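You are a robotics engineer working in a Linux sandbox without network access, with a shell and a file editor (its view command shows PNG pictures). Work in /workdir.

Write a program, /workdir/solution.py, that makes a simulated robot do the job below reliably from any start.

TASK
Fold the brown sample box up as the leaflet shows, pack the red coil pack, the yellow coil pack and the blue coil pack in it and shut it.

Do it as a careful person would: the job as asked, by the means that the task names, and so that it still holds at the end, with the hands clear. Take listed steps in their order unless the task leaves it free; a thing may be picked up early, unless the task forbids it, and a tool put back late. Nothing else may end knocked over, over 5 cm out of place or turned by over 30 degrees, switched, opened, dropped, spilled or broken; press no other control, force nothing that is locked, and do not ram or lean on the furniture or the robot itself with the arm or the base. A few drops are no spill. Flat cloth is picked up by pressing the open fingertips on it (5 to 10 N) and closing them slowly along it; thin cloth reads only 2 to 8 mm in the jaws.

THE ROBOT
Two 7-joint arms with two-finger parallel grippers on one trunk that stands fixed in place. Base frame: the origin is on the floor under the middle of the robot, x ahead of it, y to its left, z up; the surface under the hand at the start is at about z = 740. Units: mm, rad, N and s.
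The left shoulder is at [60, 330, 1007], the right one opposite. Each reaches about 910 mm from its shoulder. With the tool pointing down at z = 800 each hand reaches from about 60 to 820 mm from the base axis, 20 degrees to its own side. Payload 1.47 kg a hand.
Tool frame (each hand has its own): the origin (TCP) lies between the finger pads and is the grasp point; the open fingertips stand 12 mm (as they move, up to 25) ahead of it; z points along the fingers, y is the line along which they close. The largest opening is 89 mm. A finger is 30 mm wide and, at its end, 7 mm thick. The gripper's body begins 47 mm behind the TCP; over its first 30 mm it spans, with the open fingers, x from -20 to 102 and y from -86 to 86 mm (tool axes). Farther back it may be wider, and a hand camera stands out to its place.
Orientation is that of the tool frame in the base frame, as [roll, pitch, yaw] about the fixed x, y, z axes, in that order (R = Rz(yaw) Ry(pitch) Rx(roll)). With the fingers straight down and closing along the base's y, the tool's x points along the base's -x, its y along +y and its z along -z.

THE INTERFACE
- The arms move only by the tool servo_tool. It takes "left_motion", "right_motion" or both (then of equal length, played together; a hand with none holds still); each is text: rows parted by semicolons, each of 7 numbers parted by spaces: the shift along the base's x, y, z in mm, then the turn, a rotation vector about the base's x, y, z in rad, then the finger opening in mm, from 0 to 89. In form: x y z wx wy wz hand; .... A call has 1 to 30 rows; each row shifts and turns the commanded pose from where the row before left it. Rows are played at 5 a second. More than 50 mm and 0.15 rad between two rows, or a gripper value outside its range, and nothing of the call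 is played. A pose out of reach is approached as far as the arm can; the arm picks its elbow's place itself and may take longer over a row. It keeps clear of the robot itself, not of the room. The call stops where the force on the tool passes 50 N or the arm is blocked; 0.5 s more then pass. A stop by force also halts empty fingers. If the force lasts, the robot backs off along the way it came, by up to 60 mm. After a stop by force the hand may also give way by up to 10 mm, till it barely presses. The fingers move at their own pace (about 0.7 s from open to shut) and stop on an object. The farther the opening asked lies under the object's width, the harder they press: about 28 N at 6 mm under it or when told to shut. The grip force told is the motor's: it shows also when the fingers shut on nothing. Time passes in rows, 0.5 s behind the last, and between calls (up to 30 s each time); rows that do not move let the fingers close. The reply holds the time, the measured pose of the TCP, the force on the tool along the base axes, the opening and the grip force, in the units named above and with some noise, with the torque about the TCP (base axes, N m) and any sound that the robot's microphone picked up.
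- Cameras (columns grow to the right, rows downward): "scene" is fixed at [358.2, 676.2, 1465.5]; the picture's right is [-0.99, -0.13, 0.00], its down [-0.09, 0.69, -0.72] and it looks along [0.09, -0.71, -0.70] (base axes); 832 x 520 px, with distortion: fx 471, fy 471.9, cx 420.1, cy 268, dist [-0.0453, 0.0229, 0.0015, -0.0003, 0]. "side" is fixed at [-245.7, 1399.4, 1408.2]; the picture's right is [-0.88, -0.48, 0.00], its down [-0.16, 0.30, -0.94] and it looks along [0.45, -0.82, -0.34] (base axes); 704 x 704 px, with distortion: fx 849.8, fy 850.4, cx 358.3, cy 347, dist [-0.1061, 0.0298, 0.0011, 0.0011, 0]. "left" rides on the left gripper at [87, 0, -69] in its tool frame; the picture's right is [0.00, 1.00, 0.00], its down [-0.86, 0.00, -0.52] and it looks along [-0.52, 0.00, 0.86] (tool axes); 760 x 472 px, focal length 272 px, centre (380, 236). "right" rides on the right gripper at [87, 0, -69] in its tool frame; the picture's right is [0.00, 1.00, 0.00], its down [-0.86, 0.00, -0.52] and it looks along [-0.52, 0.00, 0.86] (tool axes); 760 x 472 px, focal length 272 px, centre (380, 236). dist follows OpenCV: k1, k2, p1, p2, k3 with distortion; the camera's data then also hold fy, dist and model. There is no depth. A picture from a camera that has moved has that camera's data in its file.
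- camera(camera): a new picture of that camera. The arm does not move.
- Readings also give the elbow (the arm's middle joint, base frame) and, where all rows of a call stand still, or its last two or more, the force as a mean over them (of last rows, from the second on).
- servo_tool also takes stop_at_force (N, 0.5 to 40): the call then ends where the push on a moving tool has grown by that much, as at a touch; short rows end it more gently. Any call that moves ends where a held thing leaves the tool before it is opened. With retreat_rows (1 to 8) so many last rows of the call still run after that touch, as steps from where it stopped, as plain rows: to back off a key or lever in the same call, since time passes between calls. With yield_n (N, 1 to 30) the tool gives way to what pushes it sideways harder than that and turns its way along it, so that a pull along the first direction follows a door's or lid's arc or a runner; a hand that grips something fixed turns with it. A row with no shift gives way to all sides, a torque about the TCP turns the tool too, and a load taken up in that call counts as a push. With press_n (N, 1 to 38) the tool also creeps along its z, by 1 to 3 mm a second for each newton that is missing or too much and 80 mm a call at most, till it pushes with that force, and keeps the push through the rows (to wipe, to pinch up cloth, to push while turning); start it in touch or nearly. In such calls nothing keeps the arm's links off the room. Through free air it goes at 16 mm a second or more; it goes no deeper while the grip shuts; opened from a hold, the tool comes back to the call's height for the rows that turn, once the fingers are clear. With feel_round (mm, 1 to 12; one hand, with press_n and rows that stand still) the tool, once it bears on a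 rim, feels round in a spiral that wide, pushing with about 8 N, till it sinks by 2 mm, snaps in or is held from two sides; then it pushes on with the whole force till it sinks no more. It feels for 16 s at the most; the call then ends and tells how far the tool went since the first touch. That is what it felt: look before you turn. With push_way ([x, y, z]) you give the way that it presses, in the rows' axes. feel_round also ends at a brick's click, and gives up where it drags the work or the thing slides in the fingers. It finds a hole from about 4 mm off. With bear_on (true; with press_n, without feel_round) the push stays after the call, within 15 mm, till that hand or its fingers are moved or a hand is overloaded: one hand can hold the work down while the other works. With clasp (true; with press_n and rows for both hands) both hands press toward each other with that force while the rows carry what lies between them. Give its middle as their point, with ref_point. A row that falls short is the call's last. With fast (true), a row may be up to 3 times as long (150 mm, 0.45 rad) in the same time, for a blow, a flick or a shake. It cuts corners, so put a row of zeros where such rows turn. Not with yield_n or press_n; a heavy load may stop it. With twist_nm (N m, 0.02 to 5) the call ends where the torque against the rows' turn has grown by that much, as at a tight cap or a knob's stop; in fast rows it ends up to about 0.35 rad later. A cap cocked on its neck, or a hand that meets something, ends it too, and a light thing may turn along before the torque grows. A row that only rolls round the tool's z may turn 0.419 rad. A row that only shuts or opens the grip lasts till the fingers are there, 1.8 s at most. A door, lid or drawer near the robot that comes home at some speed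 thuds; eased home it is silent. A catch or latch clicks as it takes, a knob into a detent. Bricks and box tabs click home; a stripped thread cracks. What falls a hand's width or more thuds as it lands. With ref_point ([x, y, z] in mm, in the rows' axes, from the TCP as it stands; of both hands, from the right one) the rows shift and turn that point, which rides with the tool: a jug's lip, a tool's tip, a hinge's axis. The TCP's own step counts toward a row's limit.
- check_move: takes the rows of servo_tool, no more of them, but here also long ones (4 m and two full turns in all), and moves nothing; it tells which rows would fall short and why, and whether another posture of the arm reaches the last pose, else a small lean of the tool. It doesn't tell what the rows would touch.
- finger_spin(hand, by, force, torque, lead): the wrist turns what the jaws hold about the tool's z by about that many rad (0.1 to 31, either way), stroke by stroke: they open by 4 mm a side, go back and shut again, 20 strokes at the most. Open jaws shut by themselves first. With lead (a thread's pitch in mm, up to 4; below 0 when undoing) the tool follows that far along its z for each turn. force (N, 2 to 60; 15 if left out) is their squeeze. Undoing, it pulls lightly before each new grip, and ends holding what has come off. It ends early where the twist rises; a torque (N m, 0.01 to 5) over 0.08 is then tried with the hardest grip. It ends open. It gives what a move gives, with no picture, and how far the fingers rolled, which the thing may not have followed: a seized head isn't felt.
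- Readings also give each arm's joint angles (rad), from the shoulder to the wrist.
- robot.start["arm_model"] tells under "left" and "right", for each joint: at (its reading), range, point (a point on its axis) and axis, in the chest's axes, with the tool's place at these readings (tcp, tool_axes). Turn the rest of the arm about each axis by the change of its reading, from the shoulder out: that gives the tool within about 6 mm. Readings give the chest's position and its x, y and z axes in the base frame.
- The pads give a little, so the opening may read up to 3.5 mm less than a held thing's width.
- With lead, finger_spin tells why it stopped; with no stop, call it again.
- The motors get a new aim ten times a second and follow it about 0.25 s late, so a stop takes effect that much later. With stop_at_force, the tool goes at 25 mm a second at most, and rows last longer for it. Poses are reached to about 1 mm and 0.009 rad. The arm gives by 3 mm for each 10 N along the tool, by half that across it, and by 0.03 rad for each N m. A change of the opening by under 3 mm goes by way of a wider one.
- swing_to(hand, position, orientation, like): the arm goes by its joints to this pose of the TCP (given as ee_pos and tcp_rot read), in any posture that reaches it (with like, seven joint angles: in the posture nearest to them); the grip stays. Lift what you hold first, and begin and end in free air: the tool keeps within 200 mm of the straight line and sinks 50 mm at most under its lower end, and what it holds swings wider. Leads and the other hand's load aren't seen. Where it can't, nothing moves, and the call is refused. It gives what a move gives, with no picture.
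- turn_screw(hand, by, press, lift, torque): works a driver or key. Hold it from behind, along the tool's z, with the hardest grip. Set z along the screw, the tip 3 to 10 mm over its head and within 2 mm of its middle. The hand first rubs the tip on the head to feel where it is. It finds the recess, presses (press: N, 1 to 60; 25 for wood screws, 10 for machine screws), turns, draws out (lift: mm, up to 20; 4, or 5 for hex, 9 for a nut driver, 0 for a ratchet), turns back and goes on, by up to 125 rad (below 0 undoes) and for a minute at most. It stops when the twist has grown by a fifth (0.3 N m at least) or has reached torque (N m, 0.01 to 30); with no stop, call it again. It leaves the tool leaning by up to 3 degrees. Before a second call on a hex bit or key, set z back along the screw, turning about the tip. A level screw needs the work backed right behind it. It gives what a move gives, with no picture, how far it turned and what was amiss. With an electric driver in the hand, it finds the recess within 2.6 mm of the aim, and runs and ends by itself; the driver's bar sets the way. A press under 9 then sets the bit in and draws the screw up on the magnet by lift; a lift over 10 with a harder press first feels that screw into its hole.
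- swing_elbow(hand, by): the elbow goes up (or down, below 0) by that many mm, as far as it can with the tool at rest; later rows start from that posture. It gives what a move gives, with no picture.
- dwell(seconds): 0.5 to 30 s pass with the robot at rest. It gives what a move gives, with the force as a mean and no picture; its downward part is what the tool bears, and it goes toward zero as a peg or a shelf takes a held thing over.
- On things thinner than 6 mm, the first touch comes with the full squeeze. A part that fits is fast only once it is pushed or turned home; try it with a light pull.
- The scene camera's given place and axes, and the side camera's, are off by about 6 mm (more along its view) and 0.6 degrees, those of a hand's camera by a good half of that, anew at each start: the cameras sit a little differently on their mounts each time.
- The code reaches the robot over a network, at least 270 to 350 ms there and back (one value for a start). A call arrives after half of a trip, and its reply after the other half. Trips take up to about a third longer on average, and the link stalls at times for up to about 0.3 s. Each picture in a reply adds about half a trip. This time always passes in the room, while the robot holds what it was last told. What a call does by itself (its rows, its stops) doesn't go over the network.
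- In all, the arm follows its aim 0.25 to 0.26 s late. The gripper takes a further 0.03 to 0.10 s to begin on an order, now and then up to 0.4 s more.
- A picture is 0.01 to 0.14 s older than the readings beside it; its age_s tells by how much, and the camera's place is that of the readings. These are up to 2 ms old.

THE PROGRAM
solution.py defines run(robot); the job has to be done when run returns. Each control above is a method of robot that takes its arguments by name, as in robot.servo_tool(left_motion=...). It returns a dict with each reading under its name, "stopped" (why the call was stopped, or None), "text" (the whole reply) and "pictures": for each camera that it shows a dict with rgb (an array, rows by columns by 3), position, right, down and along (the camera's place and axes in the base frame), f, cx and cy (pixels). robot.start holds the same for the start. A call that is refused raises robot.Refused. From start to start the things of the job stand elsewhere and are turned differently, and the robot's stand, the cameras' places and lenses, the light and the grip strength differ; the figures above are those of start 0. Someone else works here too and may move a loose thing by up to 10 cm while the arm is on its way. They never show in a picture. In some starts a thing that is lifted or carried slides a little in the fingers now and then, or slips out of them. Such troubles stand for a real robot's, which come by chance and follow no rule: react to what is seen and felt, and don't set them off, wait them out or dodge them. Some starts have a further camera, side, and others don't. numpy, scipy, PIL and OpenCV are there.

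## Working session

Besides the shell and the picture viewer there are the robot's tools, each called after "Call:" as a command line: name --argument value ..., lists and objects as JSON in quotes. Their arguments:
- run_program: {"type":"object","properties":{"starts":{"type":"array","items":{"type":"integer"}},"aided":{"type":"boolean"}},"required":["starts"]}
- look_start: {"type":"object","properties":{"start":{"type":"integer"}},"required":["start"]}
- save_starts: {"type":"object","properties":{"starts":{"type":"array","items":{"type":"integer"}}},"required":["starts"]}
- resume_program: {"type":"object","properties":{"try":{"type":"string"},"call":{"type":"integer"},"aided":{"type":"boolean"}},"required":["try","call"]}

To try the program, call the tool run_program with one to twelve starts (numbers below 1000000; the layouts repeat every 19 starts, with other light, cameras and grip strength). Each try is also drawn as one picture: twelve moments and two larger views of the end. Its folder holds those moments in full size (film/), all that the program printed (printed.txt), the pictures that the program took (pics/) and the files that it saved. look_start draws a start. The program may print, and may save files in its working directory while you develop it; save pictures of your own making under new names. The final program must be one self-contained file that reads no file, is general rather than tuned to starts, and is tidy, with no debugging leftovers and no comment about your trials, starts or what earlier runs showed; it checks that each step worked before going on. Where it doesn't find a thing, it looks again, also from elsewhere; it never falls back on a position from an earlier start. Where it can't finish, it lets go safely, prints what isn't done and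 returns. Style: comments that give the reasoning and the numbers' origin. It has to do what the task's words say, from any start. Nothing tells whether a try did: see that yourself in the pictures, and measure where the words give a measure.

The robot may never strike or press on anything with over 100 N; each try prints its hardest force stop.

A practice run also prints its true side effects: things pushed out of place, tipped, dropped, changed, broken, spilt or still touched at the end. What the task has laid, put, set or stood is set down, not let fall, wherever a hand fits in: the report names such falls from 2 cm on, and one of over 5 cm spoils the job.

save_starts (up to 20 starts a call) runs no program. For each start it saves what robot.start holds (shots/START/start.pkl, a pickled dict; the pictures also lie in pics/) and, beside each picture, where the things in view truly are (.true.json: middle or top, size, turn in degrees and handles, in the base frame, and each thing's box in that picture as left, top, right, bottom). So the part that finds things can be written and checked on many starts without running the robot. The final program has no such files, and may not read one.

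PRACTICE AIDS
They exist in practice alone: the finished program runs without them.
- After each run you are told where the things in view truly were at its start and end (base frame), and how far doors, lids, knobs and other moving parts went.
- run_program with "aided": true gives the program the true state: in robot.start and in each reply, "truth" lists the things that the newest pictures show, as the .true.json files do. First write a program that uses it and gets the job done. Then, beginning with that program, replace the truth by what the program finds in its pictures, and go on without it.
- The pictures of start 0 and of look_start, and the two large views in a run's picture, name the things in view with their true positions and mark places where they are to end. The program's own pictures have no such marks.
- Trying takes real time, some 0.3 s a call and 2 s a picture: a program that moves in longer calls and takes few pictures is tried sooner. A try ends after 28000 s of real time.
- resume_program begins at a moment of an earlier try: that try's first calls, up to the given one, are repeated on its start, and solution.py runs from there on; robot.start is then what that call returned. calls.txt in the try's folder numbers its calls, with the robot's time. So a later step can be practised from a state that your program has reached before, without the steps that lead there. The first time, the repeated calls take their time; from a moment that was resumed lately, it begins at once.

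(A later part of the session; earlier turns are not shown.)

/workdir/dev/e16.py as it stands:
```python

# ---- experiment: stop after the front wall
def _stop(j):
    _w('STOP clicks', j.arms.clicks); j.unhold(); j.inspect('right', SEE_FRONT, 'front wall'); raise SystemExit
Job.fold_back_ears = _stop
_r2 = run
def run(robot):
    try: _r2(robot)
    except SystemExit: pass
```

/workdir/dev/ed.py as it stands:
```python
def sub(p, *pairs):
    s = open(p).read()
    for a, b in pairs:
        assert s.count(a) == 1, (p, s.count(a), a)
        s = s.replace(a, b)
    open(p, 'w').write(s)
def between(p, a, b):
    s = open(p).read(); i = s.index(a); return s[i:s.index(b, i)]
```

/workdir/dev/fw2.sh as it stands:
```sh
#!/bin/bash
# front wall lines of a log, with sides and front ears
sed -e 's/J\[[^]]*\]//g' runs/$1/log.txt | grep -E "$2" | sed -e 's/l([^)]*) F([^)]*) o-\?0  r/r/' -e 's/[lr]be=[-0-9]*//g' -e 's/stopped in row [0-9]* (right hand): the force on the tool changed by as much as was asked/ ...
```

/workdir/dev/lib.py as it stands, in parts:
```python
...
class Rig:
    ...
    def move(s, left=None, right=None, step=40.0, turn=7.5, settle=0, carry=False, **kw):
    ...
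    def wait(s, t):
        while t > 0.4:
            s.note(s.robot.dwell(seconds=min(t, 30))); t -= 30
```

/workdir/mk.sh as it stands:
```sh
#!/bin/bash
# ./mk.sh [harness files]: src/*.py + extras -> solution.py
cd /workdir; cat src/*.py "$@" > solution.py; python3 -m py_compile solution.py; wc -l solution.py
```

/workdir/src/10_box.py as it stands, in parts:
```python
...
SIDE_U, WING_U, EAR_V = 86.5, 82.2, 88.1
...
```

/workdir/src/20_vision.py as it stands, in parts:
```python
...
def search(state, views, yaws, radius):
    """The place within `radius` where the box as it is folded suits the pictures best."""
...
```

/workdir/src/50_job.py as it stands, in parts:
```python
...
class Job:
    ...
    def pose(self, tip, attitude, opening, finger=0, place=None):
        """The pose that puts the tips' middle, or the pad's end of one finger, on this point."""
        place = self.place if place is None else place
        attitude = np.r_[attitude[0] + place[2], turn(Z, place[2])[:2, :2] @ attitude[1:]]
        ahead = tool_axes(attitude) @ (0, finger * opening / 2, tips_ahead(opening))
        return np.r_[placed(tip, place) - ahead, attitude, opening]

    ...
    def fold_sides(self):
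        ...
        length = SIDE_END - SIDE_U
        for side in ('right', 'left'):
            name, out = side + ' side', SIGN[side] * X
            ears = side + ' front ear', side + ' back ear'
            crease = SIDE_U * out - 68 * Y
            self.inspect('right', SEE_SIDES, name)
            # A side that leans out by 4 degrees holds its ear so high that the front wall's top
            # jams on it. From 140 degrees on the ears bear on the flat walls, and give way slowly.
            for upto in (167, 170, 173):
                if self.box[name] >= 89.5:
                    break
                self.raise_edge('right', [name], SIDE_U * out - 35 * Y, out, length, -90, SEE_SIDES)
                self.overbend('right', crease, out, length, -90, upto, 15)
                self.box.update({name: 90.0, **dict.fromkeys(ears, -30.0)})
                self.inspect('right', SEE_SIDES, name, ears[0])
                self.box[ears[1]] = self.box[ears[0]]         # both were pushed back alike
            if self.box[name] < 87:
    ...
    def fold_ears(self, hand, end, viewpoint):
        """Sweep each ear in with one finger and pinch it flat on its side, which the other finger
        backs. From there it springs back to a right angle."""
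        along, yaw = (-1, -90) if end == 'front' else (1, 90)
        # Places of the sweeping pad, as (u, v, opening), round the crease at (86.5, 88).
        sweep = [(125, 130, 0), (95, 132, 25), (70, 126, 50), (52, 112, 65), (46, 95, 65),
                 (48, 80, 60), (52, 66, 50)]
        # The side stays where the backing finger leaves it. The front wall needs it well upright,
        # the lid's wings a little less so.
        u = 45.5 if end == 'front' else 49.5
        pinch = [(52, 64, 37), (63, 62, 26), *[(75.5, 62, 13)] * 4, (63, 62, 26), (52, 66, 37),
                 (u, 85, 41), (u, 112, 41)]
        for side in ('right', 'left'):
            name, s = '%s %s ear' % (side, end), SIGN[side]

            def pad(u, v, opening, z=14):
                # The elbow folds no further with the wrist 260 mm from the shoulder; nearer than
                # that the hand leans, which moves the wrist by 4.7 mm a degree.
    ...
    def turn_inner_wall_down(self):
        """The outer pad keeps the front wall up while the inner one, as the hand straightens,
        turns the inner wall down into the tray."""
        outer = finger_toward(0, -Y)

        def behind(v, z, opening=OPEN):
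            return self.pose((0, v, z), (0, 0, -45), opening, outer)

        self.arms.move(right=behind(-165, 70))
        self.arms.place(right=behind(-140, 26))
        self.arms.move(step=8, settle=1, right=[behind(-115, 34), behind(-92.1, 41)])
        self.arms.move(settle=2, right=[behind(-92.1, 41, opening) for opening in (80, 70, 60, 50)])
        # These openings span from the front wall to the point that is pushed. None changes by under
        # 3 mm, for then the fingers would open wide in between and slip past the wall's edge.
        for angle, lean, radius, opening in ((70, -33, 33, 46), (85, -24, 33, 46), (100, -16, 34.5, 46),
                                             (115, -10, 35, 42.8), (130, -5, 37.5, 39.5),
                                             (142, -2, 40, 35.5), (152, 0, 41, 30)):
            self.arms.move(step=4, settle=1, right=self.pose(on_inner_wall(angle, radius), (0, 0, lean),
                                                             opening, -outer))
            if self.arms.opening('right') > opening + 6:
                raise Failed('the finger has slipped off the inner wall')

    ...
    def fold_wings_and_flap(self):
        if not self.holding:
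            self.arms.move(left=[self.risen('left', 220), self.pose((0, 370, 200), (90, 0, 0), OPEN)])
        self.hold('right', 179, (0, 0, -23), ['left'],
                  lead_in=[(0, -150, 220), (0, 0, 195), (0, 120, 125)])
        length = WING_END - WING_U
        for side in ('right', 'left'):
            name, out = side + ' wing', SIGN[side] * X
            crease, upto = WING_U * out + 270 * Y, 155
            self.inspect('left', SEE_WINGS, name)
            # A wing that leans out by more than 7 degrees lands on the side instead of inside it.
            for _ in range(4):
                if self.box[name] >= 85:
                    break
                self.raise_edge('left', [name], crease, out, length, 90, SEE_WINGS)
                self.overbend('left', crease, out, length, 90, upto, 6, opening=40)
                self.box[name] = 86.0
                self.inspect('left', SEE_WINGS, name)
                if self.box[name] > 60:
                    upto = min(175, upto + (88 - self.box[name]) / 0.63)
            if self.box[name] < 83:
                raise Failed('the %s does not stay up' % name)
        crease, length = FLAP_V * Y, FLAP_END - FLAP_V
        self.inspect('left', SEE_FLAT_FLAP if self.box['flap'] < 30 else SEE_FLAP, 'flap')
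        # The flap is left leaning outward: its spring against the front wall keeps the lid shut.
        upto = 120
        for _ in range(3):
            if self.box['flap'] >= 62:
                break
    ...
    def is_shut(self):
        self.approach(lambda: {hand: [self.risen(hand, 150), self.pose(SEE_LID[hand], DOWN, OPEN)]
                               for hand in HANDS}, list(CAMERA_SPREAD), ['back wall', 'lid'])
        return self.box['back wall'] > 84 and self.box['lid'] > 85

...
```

```bash
cd /workdir && cp dev/solution_050.py solution.py
for r in 056_start619 056_start615 056_start307 049_start549; do echo == $r; sed -e 's/J\[[^]]*\]//g' runs/$r/log.txt | grep -E "crease_lid|FAIL" | sed -e 's/fw=[0-9]* //; s/iw=[0-9]* //; s/[lr]fe=[0-9]* //g; s/wt=[0-9]*//' | awk '{ $2=""; print }' | cut -c1-150 | sed -n 2,8p; done; sed -e 's/J\[[^]]*\]//g' runs/056_start619/log.txt | grep -E "crease_lid.*stopped" | cut -c1-190; sed -e 's/J\[[^]]*\]//g' runs/056_start619/log.txt | grep -E "fold_ears" | tail -12 | cut -c1-170
```

```text
== 056_start619
465  crease_lid:1552 l(-1.8,92.0,206.4) F(0.7,0.3,0.8) o0 | llw=90 ls=90 lid=6 lf=63 rlw=86 rs=90
466  crease_lid:1553 l(-0.8,19.0,183.0) F(0.6,1.0,1.4) o0 | llw=90 ls=90 lid=29 lf=63 rlw=86 rs=90
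467  crease_lid:1554 r(-0.4,-87.1,30.2) F(0.1,0.2,-0.4) o40 | llw=90 ls=90 lid=29 lf=63 rlw=86 rs=90
468  crease_lid:1555 r(0.2,-249.0,119.0) F(0.7,-0.3,0.1) o40 | bw=90 lbe=90 llw=90 ls=90 lid=29 lf=63 rbe=90 rlw=86
469  crease_lid:1557 l(-1.0,-6.1,162.0) F(-0.1,0.4,0.8) o0 | bw=90 lbe=90 llw=90 ls=90 lid=40 lf=63 rbe=90 rlw=85 rs=90 ! stopped in row 10 (left hand
470  crease_lid:1559 l(1.2,194.0,172.2) F(0.5,-0.5,0.9) o0 | bw=48 llw=90 lid=18 lf=63 rlw=85
FAILED  wing catches on the tray
== 056_start615
448  crease_lid:1552 l(-0.7,90.6,205.1) F(0.7,0.3,0.4) o0 | llw=90 ls=90 lid=6 lf=65 rlw=86 rs=90
449  crease_lid:1553 l(-2.5,18.0,184.0) F(0.5,1.0,0.0) o0 | llw=90 ls=90 lid=28 lf=65 rlw=86 rs=90
450  crease_lid:1554 r(0.3,-88.4,30.1) F(0.5,-1.2,-0.4) o39 | llw=90 ls=90 lid=28 lf=65 rlw=86 rs=90
451  crease_lid:1555 r(0.4,-251.6,118.9) F(0.3,-0.4,0.7) o39 | bw=90 lbe=90 llw=90 ls=90 lid=28 lf=65 rbe=90 rlw=86 rs=90
452  crease_lid:1557 l(-0.5,-43.4,106.1) F(0.2,0.6,1.4) o0 | llw=90 ls=90 lid=67 lf=65 rlw=88 rs=90
453  crease_lid:1559 l(0.1,190.5,173.1) F(-0.3,0.7,-0.1) o0 | bw=47 llw=90 lid=31 lf=65 rbe=87 rlw=86
== 056_start307
464  crease_lid:1552 l(-0.2,90.5,206.2) F(-0.1,-0.7,-0.4) o0 | llw=87 ls=90 lid=6 lf=68 rlw=84 rs=90
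465  crease_lid:1553 l(1.1,17.8,182.8) F(0.7,0.6,0.0) o0 | llw=87 ls=90 lid=29 lf=68 rlw=84 rs=90
466  crease_lid:1554 r(-1.4,-87.1,28.1) F(0.4,-0.5,-0.5) o40 | llw=87 ls=90 lid=29 lf=68 rlw=84 rs=90
467  crease_lid:1555 r(-1.2,-249.2,118.6) F(-0.3,-1.0,0.2) o40 | bw=90 lbe=90 llw=87 ls=90 lid=29 lf=68 rbe=90 rlw=84
468  crease_lid:1557 l(0.2,-42.9,105.7) F(-0.1,0.1,1.1) o0 | llw=88 ls=90 lid=67 lf=68 rlw=88 rs=90
469  crease_lid:1559 l(0.2,192.8,171.5) F(-0.9,-0.3,1.1) o0 | bw=47 llw=87 lid=31 lf=68 rlw=84
== 049_start549
FAILED  hand ran against something
532  crease_lid:1531 l(-1.5,276.7,89.1) F(-0.5,0.8,-0.5) o0 |
533  crease_lid:1533 l(-0.7,91.4,205.4) F(-0.3,-0.0,0.1) o0 |
534  crease_lid:1534 l(-1.7,19.3,182.4) F(-0.0,1.0,1.1) o0 |
535  crease_lid:1535 r(0.1,-88.5,30.1) F(-0.2,-0.3,-0.2) o39 |
536  crease_lid:1536 r(0.8,-250.2,120.0) F(-0.6,-0.8,0.4) o39 |
537  crease_lid:1538 l(-1.4,-42.1,105.1) F(1.0,0.2,1.5) o0 |
  469 t934 crease_lid:1557 l(-1.0,-6.1,162.0) F(-0.1,0.4,0.8) o0  | bw=90 lbe=90 llw=90 ls=90 lid=40 lf=63 rbe=90 rlw=85 rs=90 wt=89 ! stopped in row 10 (left hand): the force on the tool ch
  495 t986 crease_lid:1557 l(1.2,-8.4,159.4) F(-0.8,0.4,0.6) o0  | bw=90 lbe=90 llw=90 ls=90 lid=39 lf=63 rbe=90 rlw=85 rs=90 wt=88 ! stopped in row 11 (left hand): the force on the tool cha
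  520 t1037 crease_lid:1557 l(3.5,-5.9,159.8) F(-0.0,0.1,0.3) o0  | bw=90 lbe=90 llw=90 ls=90 lid=39 lf=63 rbe=90 rlw=85 rs=90 wt=88 ! stopped in row 10 (left hand): the force on the tool ch
  545 t1088 crease_lid:1557 l(1.3,-8.8,159.5) F(-0.3,1.0,0.0) o0  | bw=90 lbe=90 llw=90 ls=90 lid=39 lf=63 rbe=90 rlw=84 rs=90 wt=88 ! stopped in row 11 (left hand): the force on the tool ch
  232 t478 fold_ears:1185 l(152.2,124.3,90.7) F(-0.2,-0.4,0.0) o0  | fw=90 iw=86 lfe=90 ls=90 rbe=-38 rfe=90 rs=91 wt=94 
  233 t480 fold_ears:1186 l(153.1,123.5,15.2) F(0.1,0.1,-0.3) o0  | fw=90 iw=86 lfe=90 ls=90 rbe=-38 rfe=90 rs=91 wt=94 
  234 t481 fold_ears:1186 l(149.0,127.0,13.7) F(0.5,-0.1,-1.0) o0  | fw=90 iw=86 lfe=90 ls=90 rbe=-38 rfe=90 rs=91 wt=94 
  235 t482 fold_ears:1186 l(148.7,126.8,12.6) F(-0.5,0.8,-1.0) o0  | fw=90 iw=86 lfe=90 ls=90 rbe=-38 rfe=90 rs=91 wt=94 
  236 t487 fold_ears:1188 l(75.1,66.0,13.6) F(-0.6,-0.5,-0.4) o49  | fw=90 iw=86 lfe=90 ls=90 rbe=136 rfe=90 rs=91 wt=94 
  237 t491 fold_ears:1188 l(67.5,112.3,13.2) F(-0.0,0.5,0.4) o41  | fw=90 iw=86 lfe=90 ls=90 rbe=85 rfe=90 rs=91 wt=94 
  240 t496 fold_ears:1185 l(-146.2,125.9,86.4) F(0.4,-0.3,0.1) o0  | fw=90 iw=86 lbe=-39 lfe=90 ls=90 rbe=85 rfe=90 rs=91 wt=94 
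  241 t498 fold_ears:1186 l(-148.1,125.0,10.5) F(1.0,-1.1,0.6) o0  | fw=90 iw=86 lbe=-39 lfe=90 ls=90 rfe=90 rs=91 wt=94 
  242 t499 fold_ears:1186 l(-149.5,127.4,15.0) F(0.7,0.1,0.7) o0  | fw=90 iw=86 lbe=-39 lfe=90 ls=90 rfe=90 rs=91 wt=94 
  243 t500 fold_ears:1186 l(-150.5,125.9,13.9) F(0.7,0.1,-0.1) o0  | fw=90 iw=86 lbe=-39 lfe=90 ls=90 rfe=90 rs=91 wt=94 
  244 t505 fold_ears:1188 l(-75.6,65.3,13.8) F(0.9,0.8,-0.2) o50  | fw=90 iw=86 lbe=137 lfe=90 ls=90 rbe=85 rfe=90 rs=91 wt=94 
  245 t509 fold_ears:1188 l(-70.7,111.0,14.2) F(-0.0,0.1,-0.3) o41  | fw=90 iw=86 lbe=85 lfe=90 ls=90 rbe=85 rfe=90 rs=91 wt=94 
```

```bash
cd /workdir && grep -n "PACK_LENGTH\b.*=" src/*.py | head -3; python3 - <<'E'
import glob,re, numpy as np
E={'lw':[], 'rw':[]}
for f in sorted(glob.glob('runs/0[3-5]*/log.txt')):
    for l in open(f):
        if l.startswith('LOOK') and '|' in l:
            a,b=l.split('|')[:2]
            for k in E:
                m,n=re.search(r'\b%s=([-\d.]+)'%k,a),re.search(r'\b%slw=([-\d.]+)'%k[0],b)
                if m and float(m.group(1))>70: E[k].append((float(m.group(1)),float(n.group(1)) if n else np.nan))
for k in E:
    e=np.array(E[k]); print(k,len(e),'seen',np.round(np.percentile(e[:,0],[0,10,50,90,100]),1),'err',np.round(np.nanpercentile(e[:,0]-e[:,1],[0,10,50,90,100]),1))
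E
python3 - <<'E'
exec(open('dev/ed.py').read())
p='src/50_job.py'
sub(p,("for upto in (167, 170, 173):","for upto in (166, 167, 172):"),
("u = 45.5 if end","u = 46 if end"),
("crease, upto = WING_U * out + 270 * Y, 155","crease, upto = WING_U * out + 270 * Y, 162"),
("# A wing that leans out by more than 7 degrees lands on the side instead of inside it.","# Only 1.3 mm are left between a wing and its side: one that leans out lands on top."),
("if self.box[name] >= 85:","if self.box[name] >= 89:"),
("upto + (88 - self.box[name]) / 0.63)","upto + (91 - self.box[name]) / 0.63)"),
("if self.box[name] < 83:","if self.box[name] < 86:"))
E
cat > dev/e19.py <<'E'

# ---- experiment: watch the shut lid for three more minutes
_sl = Job.shut_lid
def _watch(j):
    _sl(j)
    for _ in range(6): j.arms.wait(30)
    j.is_shut()
Job.shut_lid = _watch
E
./mk.sh dev/harness.py dev/e19.py
```

```text
src/20_vision.py:270:PACK_LENGTH, PACK_WIDTH, PACK_HEIGHT = 110.0, 34.0, 22.0
lw 61 seen [86.3 87.9 89.2 90.1 91.3] err [0.8 0.9 1.2 1.5 1.8]
rw 69 seen [82.7 84.8 86.6 91.2 95.3] err [0.5 0.7 1.  1.4 2.1]
1728 solution.py
```

Call:
run_program --starts '[619,307,304,301]' --aided true

```text
start 619: the program ran to its end; ended at 1171 s after 497 calls; force stops 0; side effects: none; picture: runs/057_start619/film.png
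truly, at the start (base frame, mm): brown sample box middle [488.0, 240.0, 741.0], turned 33.0 degrees; red coil pack middle [402.0, -134.0, 757.0], turned -123.0 degrees; brown sample box inside top [487.0, 242.0, 743.0], turned 33.0 degrees; yellow coil pack middle [456.0, -172.0, 757.0], turned -128.0 degrees; blue coil pack middle [510.0, -210.0, 757.0], turned -124.0 degrees; sample board middle [456.0, -172.0, 743.0], turned -125.0 degrees; brown sample box left side middle [395.0, 180.0, 741.0], turned to 0.0 degrees (shut 90.0, open 0.0); brown sample box left front ear middle [458.0, 82.0, 741.0], turned to -0.0 degrees (shut 90.0, open 0.0); brown sample box front wall middle [551.0, 143.0, 741.0], turned to -0.0 degrees (shut 90.0, open 0.0); brown sample box left back ear middle [333.0, 277.0, 741.0], turned to 0.0 degrees (shut 90.0, open 0.0); brown sample box wall top middle [565.0, 120.0, 741.0], turned to -0.0 degrees (shut 90.0, open 0.0); brown sample box back wall middle [425.0, 338.0, 741.0], turned to -0.0 degrees (shut 90.0, open 0.0); brown sample box inner wall middle [580.0, 97.0, 741.0], turned to 0.0 degrees (shut 90.0, open 0.0); brown sample box right side middle [581.0, 300.0, 741.0], turned to 0.0 degrees (shut 90.0, open 0.0); brown sample box right front ear middle [644.0, 201.0, 741.0], turned to -0.0 degrees (shut 90.0, open 0.0); brown sample box right back ear middle [519.0, 397.0, 741.0], turned to 0.0 degrees (shut 90.0, open 0.0)
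truly, at the end (base frame, mm): brown sample box middle [417.0, 153.0, 741.0], turned -3.0 degrees; red coil pack middle [415.0, 108.0, 754.0], turned -3.0 degrees; brown sample box inside top [417.0, 154.0, 743.0], turned -3.0 degrees; yellow coil pack middle [419.0, 161.0, 754.0], turned -3.0 degrees; blue coil pack middle [421.0, 214.0, 754.0], turned -2.0 degrees; brown sample box wall top middle [413.0, 64.0, 790.0], turned to 88.8 degrees (shut 90.0, open 0.0); brown sample box front wall middle [413.0, 61.0, 766.0], turned to 89.4 degrees (shut 90.0, open 0.0); brown sample box inner wall middle [413.0, 68.0, 766.0], turned to 90.4 degrees (shut 90.0, open 0.0); brown sample box lid flap middle [413.0, 73.0, 763.0], turned to 85.1 degrees (shut 90.0, open 0.0); brown sample box right front ear middle [470.0, 62.0, 765.0], turned to 89.6 degrees (shut 90.0, open 0.0); brown sample box left front ear middle [356.0, 67.0, 766.0], turned to 89.6 degrees (shut 90.0, open 0.0); brown sample box lid middle [417.0, 160.0, 786.0], turned to 94.6 degrees (shut 90.0, open 0.0); brown sample box right side middle [503.0, 149.0, 766.0], turned to 90.9 degrees (shut 90.0, open 0.0); brown sample box right lid wing middle [499.0, 154.0, 767.0], turned to 88.8 degrees (shut 90.0, open 0.0); brown sample box left lid wing middle [337.0, 161.0, 767.0], turned to 95.1 degrees (shut 90.0, open 0.0); brown sample box left side middle [330.0, 157.0, 766.0], turned to 89.9 degrees (shut 90.0, open 0.0)
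truly, parts that move: brown sample box left side turns from 90 (shut) to 0 (open) degrees: 0 at the start, 0 to 154.3 on the way, 89.9 at the end; brown sample box left front ear turns from 90 (shut) to 0 (open) degrees: -0 at the start, -57.8 to 141.5 on the way, 89.6 at the end; brown sample box front wall turns from 90 (shut) to 0 (open) degrees: -0 at the start, -0.1 to 90.6 on the way, 89.4 at the end; brown sample box left back ear turns from 90 (shut) to 0 (open) degrees: 0 at the start, -57.8 to 138.9 on the way, 89.4 at the end; brown sample box wall top turns from 90 (shut) to 0 (open) degrees: -0 at the start, -0 to 98.2 on the way, 88.8 at the end; brown sample box back wall turns from 90 (shut) to 0 (open) degrees: -0 at the start, -0.2 to 90.5 on the way, 87.5 at the end; brown sample box inner wall turns from 90 (shut) to 0 (open) degrees: 0 at the start, 0 to 109.1 on the way, 90.4 at the end; brown sample box right side turns from 90 (shut) to 0 (open) degrees: 0 at the start, 0 to 154.6 on the way, 90.9 at the end
The box is folded, packed and shut.
t=1170 fw=89 iw=90 lfe=90 llw=95 ls=90 lid=95 lf=85 rfe=90 rlw=89 rs=91 wt=89

start 307: the program ran to its end; ended at 1165 s after 500 calls; force stops 0; side effects: none; picture: runs/057_start307/film.png
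truly, at the start (base frame, mm): brown sample box middle [472.0, 227.0, 741.0], turned 31.0 degrees; red coil pack middle [620.0, -195.0, 757.0], turned 61.0 degrees; brown sample box inside top [471.0, 228.0, 743.0], turned 31.0 degrees; yellow coil pack middle [563.0, -160.0, 757.0], turned 56.0 degrees; blue coil pack middle [507.0, -126.0, 757.0], turned 60.0 degrees; brown sample box left front ear middle [437.0, 70.0, 741.0], turned to -0.0 degrees (shut 90.0, open 0.0); brown sample box left side middle [377.0, 171.0, 741.0], turned to 0.0 degrees (shut 90.0, open 0.0); brown sample box front wall middle [531.0, 127.0, 741.0], turned to -0.0 degrees (shut 90.0, open 0.0); brown sample box wall top middle [545.0, 104.0, 741.0], turned to -0.0 degrees (shut 90.0, open 0.0); brown sample box inner wall middle [559.0, 81.0, 741.0], turned to 0.0 degrees (shut 90.0, open 0.0); sample board middle [563.0, -160.0, 743.0], turned 59.0 degrees; brown sample box left back ear middle [318.0, 270.0, 741.0], turned to 0.0 degrees (shut 90.0, open 0.0); brown sample box right front ear middle [627.0, 182.0, 741.0], turned to -0.0 degrees (shut 90.0, open 0.0); brown sample box back wall middle [413.0, 327.0, 741.0], turned to -0.0 degrees (shut 90.0, open 0.0); brown sample box right side middle [567.0, 283.0, 741.0], turned to 0.0 degrees (shut 90.0, open 0.0); brown sample box right back ear middle [508.0, 382.0, 741.0], turned to 0.0 degrees (shut 90.0, open 0.0)
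truly, at the end (base frame, mm): brown sample box middle [473.0, 151.0, 741.0], turned -2.0 degrees; red coil pack middle [466.0, 101.0, 754.0], turned 178.0 degrees; brown sample box inside top [473.0, 152.0, 743.0], turned -2.0 degrees; yellow coil pack middle [472.0, 157.0, 754.0], turned 178.0 degrees; blue coil pack middle [476.0, 210.0, 754.0], turned 178.0 degrees; brown sample box wall top middle [469.0, 62.0, 790.0], turned to 88.5 degrees (shut 90.0, open 0.0); brown sample box front wall middle [469.0, 59.0, 766.0], turned to 89.4 degrees (shut 90.0, open 0.0); brown sample box inner wall middle [469.0, 66.0, 766.0], turned to 90.7 degrees (shut 90.0, open 0.0); brown sample box lid flap middle [469.0, 70.0, 763.0], turned to 85.0 degrees (shut 90.0, open 0.0); brown sample box left front ear middle [412.0, 65.0, 766.0], turned to 89.6 degrees (shut 90.0, open 0.0); brown sample box right front ear middle [526.0, 60.0, 766.0], turned to 89.6 degrees (shut 90.0, open 0.0); brown sample box lid middle [473.0, 158.0, 786.0], turned to 94.7 degrees (shut 90.0, open 0.0); brown sample box left lid wing middle [392.0, 159.0, 767.0], turned to 93.1 degrees (shut 90.0, open 0.0); brown sample box left side middle [386.0, 154.0, 766.0], turned to 89.8 degrees (shut 90.0, open 0.0); brown sample box right side middle [559.0, 147.0, 766.0], turned to 89.9 degrees (shut 90.0, open 0.0); brown sample box right lid wing middle [555.0, 152.0, 767.0], turned to 90.5 degrees (shut 90.0, open 0.0)
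truly, parts that move: brown sample box left front ear turns from 90 (shut) to 0 (open) degrees: -0 at the start, -58.7 to 138.3 on the way, 89.6 at the end; brown sample box left side turns from 90 (shut) to 0 (open) degrees: 0 at the start, 0 to 154.6 on the way, 89.8 at the end; brown sample box front wall turns from 90 (shut) to 0 (open) degrees: -0 at the start, -0.1 to 90.6 on the way, 89.4 at the end; brown sample box wall top turns from 90 (shut) to 0 (open) degrees: -0 at the start, -0 to 98.1 on the way, 88.5 at the end; brown sample box inner wall turns from 90 (shut) to 0 (open) degrees: 0 at the start, 0 to 109.8 on the way, 90.7 at the end; brown sample box left back ear turns from 90 (shut) to 0 (open) degrees: 0 at the start, -58.7 to 138.6 on the way, 89.4 at the end; brown sample box right front ear turns from 90 (shut) to 0 (open) degrees: -0 at the start, -61.3 to 135.7 on the way, 89.6 at the end; brown sample box back wall turns from 90 (shut) to 0 (open) degrees: -0 at the start, -0 to 90.6 on the way, 87.5 at the end
The box is folded, packed and shut.
t=1164 fw=89 iw=91 lfe=90 llw=93 ls=90 lid=95 lf=85 rfe=90 rlw=90 rs=90 wt=88

start 304: the program ran to its end; ended at 1263 s after 545 calls; force stops 0; side effects: none; picture: runs/057_start304/film.png
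truly, at the start (base frame, mm): brown sample box middle [401.0, 12.0, 741.0], turned -7.0 degrees; red coil pack middle [563.0, -335.0, 757.0], turned 69.0 degrees; brown sample box inside top [401.0, 13.0, 743.0], turned -7.0 degrees; yellow coil pack middle [503.0, -308.0, 757.0], turned 64.0 degrees; blue coil pack middle [442.0, -282.0, 757.0], turned 68.0 degrees; sample board middle [503.0, -308.0, 743.0], turned 67.0 degrees; brown sample box right side middle [511.0, -2.0, 741.0], turned to 0.0 degrees (shut 90.0, open 0.0); brown sample box right back ear middle [525.0, 112.0, 741.0], turned to 0.0 degrees (shut 90.0, open 0.0); brown sample box back wall middle [415.0, 126.0, 741.0], turned to -0.0 degrees (shut 90.0, open 0.0); brown sample box right front ear middle [496.0, -119.0, 741.0], turned to -0.0 degrees (shut 90.0, open 0.0); brown sample box front wall middle [386.0, -103.0, 741.0], turned to -0.0 degrees (shut 90.0, open 0.0); brown sample box wall top middle [383.0, -131.0, 741.0], turned to -0.0 degrees (shut 90.0, open 0.0); brown sample box left side middle [291.0, 25.0, 741.0], turned to 0.0 degrees (shut 90.0, open 0.0); brown sample box inner wall middle [380.0, -157.0, 741.0], turned to 0.0 degrees (shut 90.0, open 0.0); brown sample box left back ear middle [305.0, 140.0, 741.0], turned to 0.0 degrees (shut 90.0, open 0.0); brown sample box left front ear middle [277.0, -91.0, 741.0], turned to -0.0 degrees (shut 90.0, open 0.0)
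truly, at the end (base frame, mm): brown sample box middle [415.0, 150.0, 741.0], turned -4.0 degrees; red coil pack middle [411.0, 103.0, 754.0], turned 176.0 degrees; brown sample box inside top [415.0, 152.0, 743.0], turned -4.0 degrees; yellow coil pack middle [415.0, 155.0, 754.0], turned 176.0 degrees; blue coil pack middle [415.0, 208.0, 754.0], turned 176.0 degrees; brown sample box wall top middle [408.0, 62.0, 790.0], turned to 88.1 degrees (shut 90.0, open 0.0); brown sample box front wall middle [407.0, 58.0, 766.0], turned to 89.4 degrees (shut 90.0, open 0.0); brown sample box inner wall middle [408.0, 66.0, 766.0], turned to 91.1 degrees (shut 90.0, open 0.0); brown sample box lid flap middle [408.0, 70.0, 763.0], turned to 85.0 degrees (shut 90.0, open 0.0); brown sample box right front ear middle [465.0, 57.0, 766.0], turned to 89.6 degrees (shut 90.0, open 0.0); brown sample box left front ear middle [351.0, 66.0, 766.0], turned to 89.6 degrees (shut 90.0, open 0.0); brown sample box lid middle [415.0, 157.0, 786.0], turned to 94.7 degrees (shut 90.0, open 0.0); brown sample box right side middle [501.0, 143.0, 766.0], turned to 89.9 degrees (shut 90.0, open 0.0); brown sample box right lid wing middle [496.0, 148.0, 767.0], turned to 90.9 degrees (shut 90.0, open 0.0); brown sample box left side middle [328.0, 157.0, 766.0], turned to 90.0 degrees (shut 90.0, open 0.0); brown sample box left lid wing middle [334.0, 161.0, 767.0], turned to 92.3 degrees (shut 90.0, open 0.0)
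truly, parts that move: brown sample box right side turns from 90 (shut) to 0 (open) degrees: 0 at the start, 0 to 151.4 on the way, 89.9 at the end; brown sample box right back ear turns from 90 (shut) to 0 (open) degrees: 0 at the start, -47.2 to 137.5 on the way, 89.4 at the end; brown sample box back wall turns from 90 (shut) to 0 (open) degrees: -0 at the start, -0 to 90.5 on the way, 87.5 at the end; brown sample box right front ear turns from 90 (shut) to 0 (open) degrees: -0 at the start, -47.3 to 138.5 on the way, 89.6 at the end; brown sample box front wall turns from 90 (shut) to 0 (open) degrees: -0 at the start, -0.1 to 90.5 on the way, 89.4 at the end; brown sample box wall top turns from 90 (shut) to 0 (open) degrees: -0 at the start, -0 to 97.6 on the way, 88.1 at the end; brown sample box left side turns from 90 (shut) to 0 (open) degrees: 0 at the start, 0 to 157.7 on the way, 90 at the end; brown sample box inner wall turns from 90 (shut) to 0 (open) degrees: 0 at the start, 0 to 109.8 on the way, 91.1 at the end
Could not fold the front wall up and roll it over: the finger has slipped off the inner wall.
The box is folded, packed and shut.
t=1261 fw=89 iw=91 lfe=90 llw=92 ls=90 lid=95 lf=85 rfe=90 rlw=91 rs=90 wt=88

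start 301: the program ran to its end; ended at 1217 s after 518 calls; force stops 0; side effects: none; picture: runs/057_start301/film.png
truly, at the start (base frame, mm): brown sample box middle [411.0, 236.0, 741.0], turned -30.0 degrees; red coil pack middle [518.0, -118.0, 757.0], turned 161.0 degrees; brown sample box inside top [411.0, 238.0, 743.0], turned -30.0 degrees; yellow coil pack middle [495.0, -180.0, 757.0], turned 156.0 degrees; blue coil pack middle [471.0, -242.0, 757.0], turned 160.0 degrees; sample board middle [495.0, -180.0, 743.0], turned 159.0 degrees; brown sample box front wall middle [353.0, 136.0, 741.0], turned to -0.0 degrees (shut 90.0, open 0.0); brown sample box wall top middle [339.0, 112.0, 741.0], turned to -0.0 degrees (shut 90.0, open 0.0); brown sample box inner wall middle [325.0, 89.0, 741.0], turned to 0.0 degrees (shut 90.0, open 0.0); brown sample box right front ear middle [447.0, 79.0, 741.0], turned to -0.0 degrees (shut 90.0, open 0.0); brown sample box left front ear middle [256.0, 190.0, 741.0], turned to -0.0 degrees (shut 90.0, open 0.0); brown sample box right side middle [506.0, 181.0, 741.0], turned to 0.0 degrees (shut 90.0, open 0.0); brown sample box left side middle [315.0, 291.0, 741.0], turned to 0.0 degrees (shut 90.0, open 0.0); brown sample box back wall middle [468.0, 336.0, 741.0], turned to -0.0 degrees (shut 90.0, open 0.0); brown sample box right back ear middle [564.0, 281.0, 741.0], turned to 0.0 degrees (shut 90.0, open 0.0); brown sample box left back ear middle [373.0, 391.0, 741.0], turned to 0.0 degrees (shut 90.0, open 0.0)
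truly, at the end (base frame, mm): brown sample box middle [412.0, 156.0, 741.0], turned -1.0 degrees; red coil pack middle [411.0, 113.0, 754.0], turned 179.0 degrees; brown sample box inside top [412.0, 158.0, 743.0], turned -1.0 degrees; yellow coil pack middle [413.0, 163.0, 754.0], turned 179.0 degrees; blue coil pack middle [412.0, 215.0, 754.0], turned 179.0 degrees; brown sample box wall top middle [410.0, 67.0, 790.0], turned to 88.6 degrees (shut 90.0, open 0.0); brown sample box front wall middle [410.0, 64.0, 766.0], turned to 89.4 degrees (shut 90.0, open 0.0); brown sample box inner wall middle [410.0, 71.0, 766.0], turned to 90.5 degrees (shut 90.0, open 0.0); brown sample box lid flap middle [411.0, 76.0, 763.0], turned to 85.0 degrees (shut 90.0, open 0.0); brown sample box right front ear middle [468.0, 66.0, 766.0], turned to 89.6 degrees (shut 90.0, open 0.0); brown sample box left front ear middle [353.0, 69.0, 766.0], turned to 89.6 degrees (shut 90.0, open 0.0); brown sample box lid middle [412.0, 163.0, 786.0], turned to 94.7 degrees (shut 90.0, open 0.0); brown sample box right side middle [499.0, 154.0, 766.0], turned to 89.9 degrees (shut 90.0, open 0.0); brown sample box right lid wing middle [494.0, 159.0, 767.0], turned to 91.0 degrees (shut 90.0, open 0.0); brown sample box left lid wing middle [331.0, 162.0, 767.0], turned to 93.4 degrees (shut 90.0, open 0.0); brown sample box left side middle [326.0, 158.0, 766.0], turned to 89.9 degrees (shut 90.0, open 0.0)
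truly, parts that move: brown sample box front wall turns from 90 (shut) to 0 (open) degrees: -0 at the start, -0.1 to 90.6 on the way, 89.4 at the end; brown sample box wall top turns from 90 (shut) to 0 (open) degrees: -0 at the start, -0 to 98.1 on the way, 88.6 at the end; brown sample box inner wall turns from 90 (shut) to 0 (open) degrees: 0 at the start, 0 to 109.6 on the way, 90.5 at the end; brown sample box right front ear turns from 90 (shut) to 0 (open) degrees: -0 at the start, -68.1 to 138.7 on the way, 89.6 at the end; brown sample box left front ear turns from 90 (shut) to 0 (open) degrees: -0 at the start, -65.7 to 139.1 on the way, 89.6 at the end; brown sample box right side turns from 90 (shut) to 0 (open) degrees: 0 at the start, 0 to 157.5 on the way, 89.9 at the end; brown sample box left side turns from 90 (shut) to 0 (open) degrees: 0 at the start, 0 to 156.8 on the way, 89.9 at the end; brown sample box back wall turns from 90 (shut) to 0 (open) degrees: -0 at the start, -0 to 90.5 on the way, 87.5 at the end
The box is folded, packed and shut.
t=1215 fw=89 iw=90 lfe=90 llw=93 ls=90 lid=95 lf=85 rfe=90 rlw=91 rs=90 wt=89
```

```bash
cd /workdir && for s in 619 307 304 301; do r=$(ls runs | grep start$s | tail -1); echo == $r; sed -e 's/J\[[^]]*\]//g' runs/$r/log.txt | grep -E "LOOK.*(s=[89].*fe=|fw=4|lid=|[lr]w=[89]| flap=[5-9]).*\||FAIL" | sed -e 's/LOOK.*yaw[-0-9.]*//' -e 's/[lr][bf]e=[-0-9.]* *//g; s/fw=[89][0-9] //; s/iw=[0-9]* //' | cut -c1-130; echo pinch calls $(grep -c pinch_inner runs/$r/log.txt); grep heard runs/$r/log.txt | awk '{print $3}' | tr '\n' ' '; done
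```

```text
== 057_start619
 rs=92.7 | rs=92
 ls=93.0 | ls=92 rs=89
 rs=92.3 | ls=81 rs=92
 ls=90.1 | ls=89 rs=92
 fw=43.2 | fw=41 ls=89 rs=92 wt=7
 rw=90.3 | bw=36 ls=90 rlw=89 rs=91 wt=91
 lw=96.7 | bw=36 llw=95 ls=90 rlw=89 rs=91 wt=91
 flap=68.2 | bw=36 llw=95 ls=90 lf=67 rlw=89 rs=91 wt=91
 bw=35.7 lid=-1.3 | llw=95 ls=90 lid=-1 lf=67 rlw=89 rs=91 wt=90
 bw=48.7 lid=30.3 | llw=95 ls=90 lid=31 lf=67 rlw=89 rs=91 wt=89
 bw=88.4 lid=89.2 | llw=95 ls=90 lid=95 lf=85 rlw=89 rs=91 wt=89
 bw=87.8 lid=89.2 | llw=95 ls=90 lid=95 lf=85 rlw=89 rs=91 wt=89
pinch calls 9
press_wall_top:1305 == 057_start307
 rs=88.5 | rs=87
 rs=93.7 | rs=93
 ls=93.2 | ls=92 rs=83
 rs=93.1 | ls=82 rs=92
 ls=90.4 | ls=90 rs=92
 fw=42.3 | fw=40 ls=89 rs=89 wt=7
 rw=92.2 | bw=37 ls=90 rlw=91 rs=90 wt=90
 lw=94.9 | bw=36 llw=93 ls=90 rlw=91 rs=90 wt=90
 flap=69.1 | bw=36 llw=93 ls=90 lf=68 rlw=91 rs=90 wt=90
 bw=33.3 lid=1.3 | llw=93 ls=90 lid=-1 lf=68 rlw=91 rs=90 wt=89
 bw=48.5 lid=30.7 | llw=93 ls=90 lid=31 lf=68 rlw=91 rs=90 wt=88
 bw=88.6 lid=89.0 | llw=93 ls=90 lid=95 lf=85 rlw=90 rs=90 wt=88
 bw=88.0 lid=90.5 | llw=93 ls=90 lid=95 lf=85 rlw=90 rs=90 wt=88
pinch calls 7
pinch_inner_wall:1295 == 057_start304
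 rs=88.3 | rs=88
 rs=91.0 | rs=90
 ls=94.8 | ls=94 rs=89
 rs=91.1 | ls=90 rs=90
 ls=91.1 | ls=90 rs=90
 fw=41.5 | fw=39 ls=90 rs=89 wt=10
FAILED the finger has slipped off the inner wall
 rw=91.8 | bw=36 ls=90 rlw=91 rs=90 wt=90
 lw=94.0 | bw=36 llw=93 ls=90 rlw=91 rs=90 wt=90
 flap=69.7 | bw=36 llw=93 ls=90 lf=68 rlw=91 rs=90 wt=90
 bw=34.5 lid=-0.6 | llw=93 ls=90 lid=-1 lf=68 rlw=91 rs=90 wt=89
 bw=48.7 lid=30.1 | llw=93 ls=90 lid=31 lf=68 rlw=91 rs=90 wt=88
 bw=86.9 lid=91.2 | llw=92 ls=90 lid=95 lf=85 rlw=91 rs=90 wt=88
 bw=87.3 lid=91.2 | llw=92 ls=90 lid=95 lf=85 rlw=91 rs=90 wt=88
pinch calls 7
pinch_inner_wall:1295 == 057_start301
 rs=86.9 | rs=86
 rs=88.7 | rs=88
 rs=94.5 | rs=94
 ls=94.3 | ls=94 rs=83
 rs=89.0 | ls=87 rs=88
 ls=92.6 | ls=92 rs=88
 fw=41.7 | fw=40 ls=89 rs=88 wt=7
 rw=92.0 | bw=37 ls=90 rlw=91 rs=90 wt=91
 lw=95.0 | bw=37 llw=94 ls=90 rlw=91 rs=90 wt=91
 flap=67.1 | bw=37 llw=94 ls=90 lf=66 rlw=91 rs=90 wt=91
 bw=35.8 lid=-0.8 | llw=94 ls=90 lid=-1 lf=66 rlw=91 rs=90 wt=89
 bw=49.8 lid=29.3 | llw=94 ls=90 lid=31 lf=66 rlw=91 rs=90 wt=89
 bw=87.6 lid=90.6 | llw=93 ls=90 lid=95 lf=85 rlw=91 rs=90 wt=89
 bw=88.0 lid=90.6 | llw=93 ls=90 lid=95 lf=85 rlw=91 rs=90 wt=89
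pinch calls 19
pinch_inner_wall:1295 
```

```bash
cd /workdir && cp dev/solution_050.py solution.py; cp -r src dev/src_057
for r in 057_start304 054_start619; do echo == $r; dev/fw2.sh $r "LOOK.*fw=4[0-9]\.|turn_inner|FAIL" | sed -e 's/[lr]fe=[0-9]* //g' | sed -n '1,/FAILED/p'; done;  echo; dev/fw2.sh 057_start304 "LOOK.*fw=|turn_inner|FAIL" | sed -e 's/[lr]fe=[0-9]* //g' | sed -n '/FAILED/,$p' | head -20; grep -c "slipped off" runs/*/log.txt | grep -v ":0"
```

```text
== 057_start304
LOOK  t372 r (412.4 157.2 -3.7) (223, 2) err u-0.3 v0.1 yaw0.3 fw=41.5 | fw=39 iw=8 ls=90 rs=89 wt=10
192  turn_down r(0.0,-133.8,101.5) F(-0.9,-0.5,-0.2) o89 | fw=52 iw=9 ls=90 rs=90 wt=56
193  turn_down r(-1.6,-108.4,58.1) F(0.9,-0.0,-0.1) o89 | fw=52 iw=9 ls=90 rs=90 wt=56
194  turn_down r(1.9,-108.2,56.5) F(-0.2,-0.3,-0.1) o89 | fw=52 iw=9 ls=90 rs=90 wt=56
195  turn_down r(-0.3,-108.0,57.8) F(0.7,-0.9,0.9) o89 | fw=52 iw=9 ls=90 rs=90 wt=56
196  turn_down r(0.2,-60.5,73.8) F(-0.1,-2.5,-1.6) o89 | fw=89 iw=9 ls=90 rs=90 wt=55
197  turn_down r(0.0,-74.9,59.1) F(0.2,-1.8,0.9) o50 | fw=88 iw=9 ls=90 rs=90 wt=55
198  turn_down r(-0.4,-76.6,53.9) F(-0.4,-3.8,-0.9) o56 | fw=77 iw=11 ls=90 rs=90 wt=57
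FAILED  finger has slipped off the inner wall
== 054_start619
LOOK  t324 r (410.7 178.3 -0.9) (189, 0) err u-0.1 v2.5 yaw0.1 fw=46.3 | fw=43 iw=12 ls=84 rs=84 wt=8
177  turn_down r(-2.3,-133.5,103.8) F(-0.4,0.1,-0.1) o89 | fw=52 iw=33 ls=84 rs=85 wt=27
178  turn_down r(-3.2,-109.2,61.4) F(0.4,-0.1,0.0) o89 | fw=52 iw=33 ls=84 rs=85 wt=27
179  turn_down r(2.5,-108.5,56.8) F(0.4,0.6,-0.3) o89 | fw=52 iw=33 ls=84 rs=85 wt=27
180  turn_down r(0.0,-108.1,57.3) F(0.5,0.0,-0.5) o89 | fw=52 iw=33 ls=84 rs=85 wt=27
181  turn_down r(-0.7,-62.6,68.8) F(-0.0,-4.0,0.1) o89 | fw=91 iw=33 ls=84 rs=84 wt=27
182  turn_down r(-0.8,-76.0,55.7) F(1.7,-2.3,-1.1) o50 | fw=91 iw=33 ls=84 rs=84 wt=28
183  turn_down r(-0.7,-73.7,51.3) F(-0.5,-4.1,0.3) o47 | fw=92 iw=40 ls=83 rs=84 wt=35
184  turn_down r(-0.7,-72.2,46.6) F(-1.6,-6.2,5.0) o47 | fw=92 iw=46 ls=83 rs=84 wt=42
185  turn_down r(0.1,-71.2,41.8) F(-2.6,-6.8,8.7) o47 | fw=92 iw=58 ls=83 rs=84 wt=41
186  turn_down r(0.0,-72.4,39.2) F(-5.3,-10.7,15.3) o45 | fw=91 iw=77 ls=84 rs=84 wt=30
187  turn_down r(1.2,-73.5,28.9) F(-1.0,1.3,2.3) o47 | fw=90 iw=76 ls=85 rs=86 wt=46 ! LEFT
188  turn_down r(0.8,-77.0,26.4) F(-1.1,-6.1,5.5) o42 | fw=85 iw=44 ls=84 rs=86 wt=23
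189  turn_down r(1.0,-77.9,25.5) F(-6.3,-7.7,13.8) o40 | fw=88 iw=53 ls=84 rs=86 wt=12
190  turn_down r(1.2,-78.6,24.9) F(-5.8,-9.6,19.6) o39 | fw=90 iw=55 ls=84 rs=86 wt=9
FAILED  finger has slipped off the inner wall

FAILED  finger has slipped off the inner wall
LOOK  t439 rl (411.7 156.0 -3.9) (335, 5) err u0.4 v-0.6 yaw0.1 fw=52.1 wt=46.2 iw=17.3 | fw=51 iw=8 ls=90 rs=90 wt=56
LOOK  t452 r (411.4 156.7 -3.8) (192, 1) err u-0.5 v-0.1 yaw0.2 fw=51.3 wt=50.6 iw=13.8 | fw=51 iw=8 ls=90 rs=90 wt=56
229  turn_down r(-0.1,-131.5,104.5) F(-0.7,-0.1,0.2) o88 | fw=52 iw=9 ls=90 rs=89 wt=56
230  turn_down r(-0.5,-108.6,59.4) F(-0.7,-0.0,0.4) o88 | fw=52 iw=9 ls=90 rs=89 wt=56
231  turn_down r(0.5,-107.4,56.4) F(-0.2,0.1,0.2) o88 | fw=52 iw=9 ls=90 rs=89 wt=56
232  turn_down r(0.1,-108.9,57.3) F(0.6,0.2,1.1) o88 | fw=52 iw=9 ls=90 rs=89 wt=56
233  turn_down r(0.9,-61.6,73.2) F(-0.5,-1.8,-1.5) o88 | fw=87 iw=9 ls=90 rs=89 wt=55
234  turn_down r(2.2,-75.4,60.1) F(0.4,-1.4,1.0) o50 | fw=87 iw=9 ls=90 rs=89 wt=55
235  turn_down r(1.1,-73.6,54.5) F(-0.9,-2.0,-0.1) o47 | fw=87 iw=9 ls=90 rs=89 wt=62
236  turn_down r(0.8,-72.6,48.3) F(0.7,-1.7,0.6) o46 | fw=86 iw=11 ls=90 rs=89 wt=75
237  turn_down r(0.2,-72.1,39.1) F(0.7,0.1,2.6) o46 | fw=86 iw=14 ls=90 rs=89 wt=88
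238  turn_down r(0.7,-71.7,34.5) F(-1.4,-0.6,2.4) o43 | fw=88 iw=16 ls=90 rs=90 wt=95
239  turn_down r(1.5,-73.2,27.4) F(-1.5,0.0,4.6) o40 | fw=88 iw=26 ls=90 rs=90 wt=98
240  turn_down r(1.3,-74.4,22.7) F(-0.5,1.5,2.0) o36 | fw=88 iw=37 ls=90 rs=90 wt=97 ! LEFT
241  turn_down r(1.1,-74.7,19.9) F(0.8,1.5,3.2) o35 | fw=88 iw=40 ls=90 rs=90 wt=97
242  turn_down r(0.7,-76.9,18.5) F(0.8,3.2,0.6) o33 | fw=88 iw=47 ls=90 rs=90 wt=97 ! LEFT
243  turn_down r(1.0,-77.0,15.7) F(2.0,2.3,0.9) o30 | fw=88 iw=51 ls=90 rs=90 wt=97 ! LEFT
244  turn_down r(0.8,-77.0,15.5) F(1.7,1.9,3.3) o30 | fw=88 iw=51 ls=90 rs=90 wt=97
LOOK  t523 r (412.1 156.7 -4.5) (177, 2) err u-0.6 v0.0 yaw0.5 fw=89.6 | fw=90 iw=99 ls=90 rs=90 wt=80
runs/041_start304/log.txt:1
runs/054_start619/log.txt:1
runs/057_start304/log.txt:1
```

```bash
cd /workdir && python3 - <<'E'
exec(open('dev/ed.py').read())
p='src/50_job.py'
sub(p,("for opening in (80, 70, 60, 50)]","for opening in (78, 67, 56, 46)]"),
(between(p,"        # These openings span from","            self.arms.move(step=4, settle=1, right=self.pose(on_inner_wall"),
"""        # These openings span from the front wall to the point that is pushed. They change in large
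        # steps, because a small one goes by way of a wide opening, past the wall's edge.
        for angle, lean, radius, opening in ((70, -33, 33, 46), (85, -24, 33, 46), (100, -16, 34.5, 46),
                                             (115, -10, 31.5, 39.5), (130, -5, 37.5, 39.5),
                                             (142, -2, 31, 30), (152, 0, 41, 30)):
"""))
E
./mk.sh dev/harness.py dev/e16.py
```

```text
1729 solution.py
```

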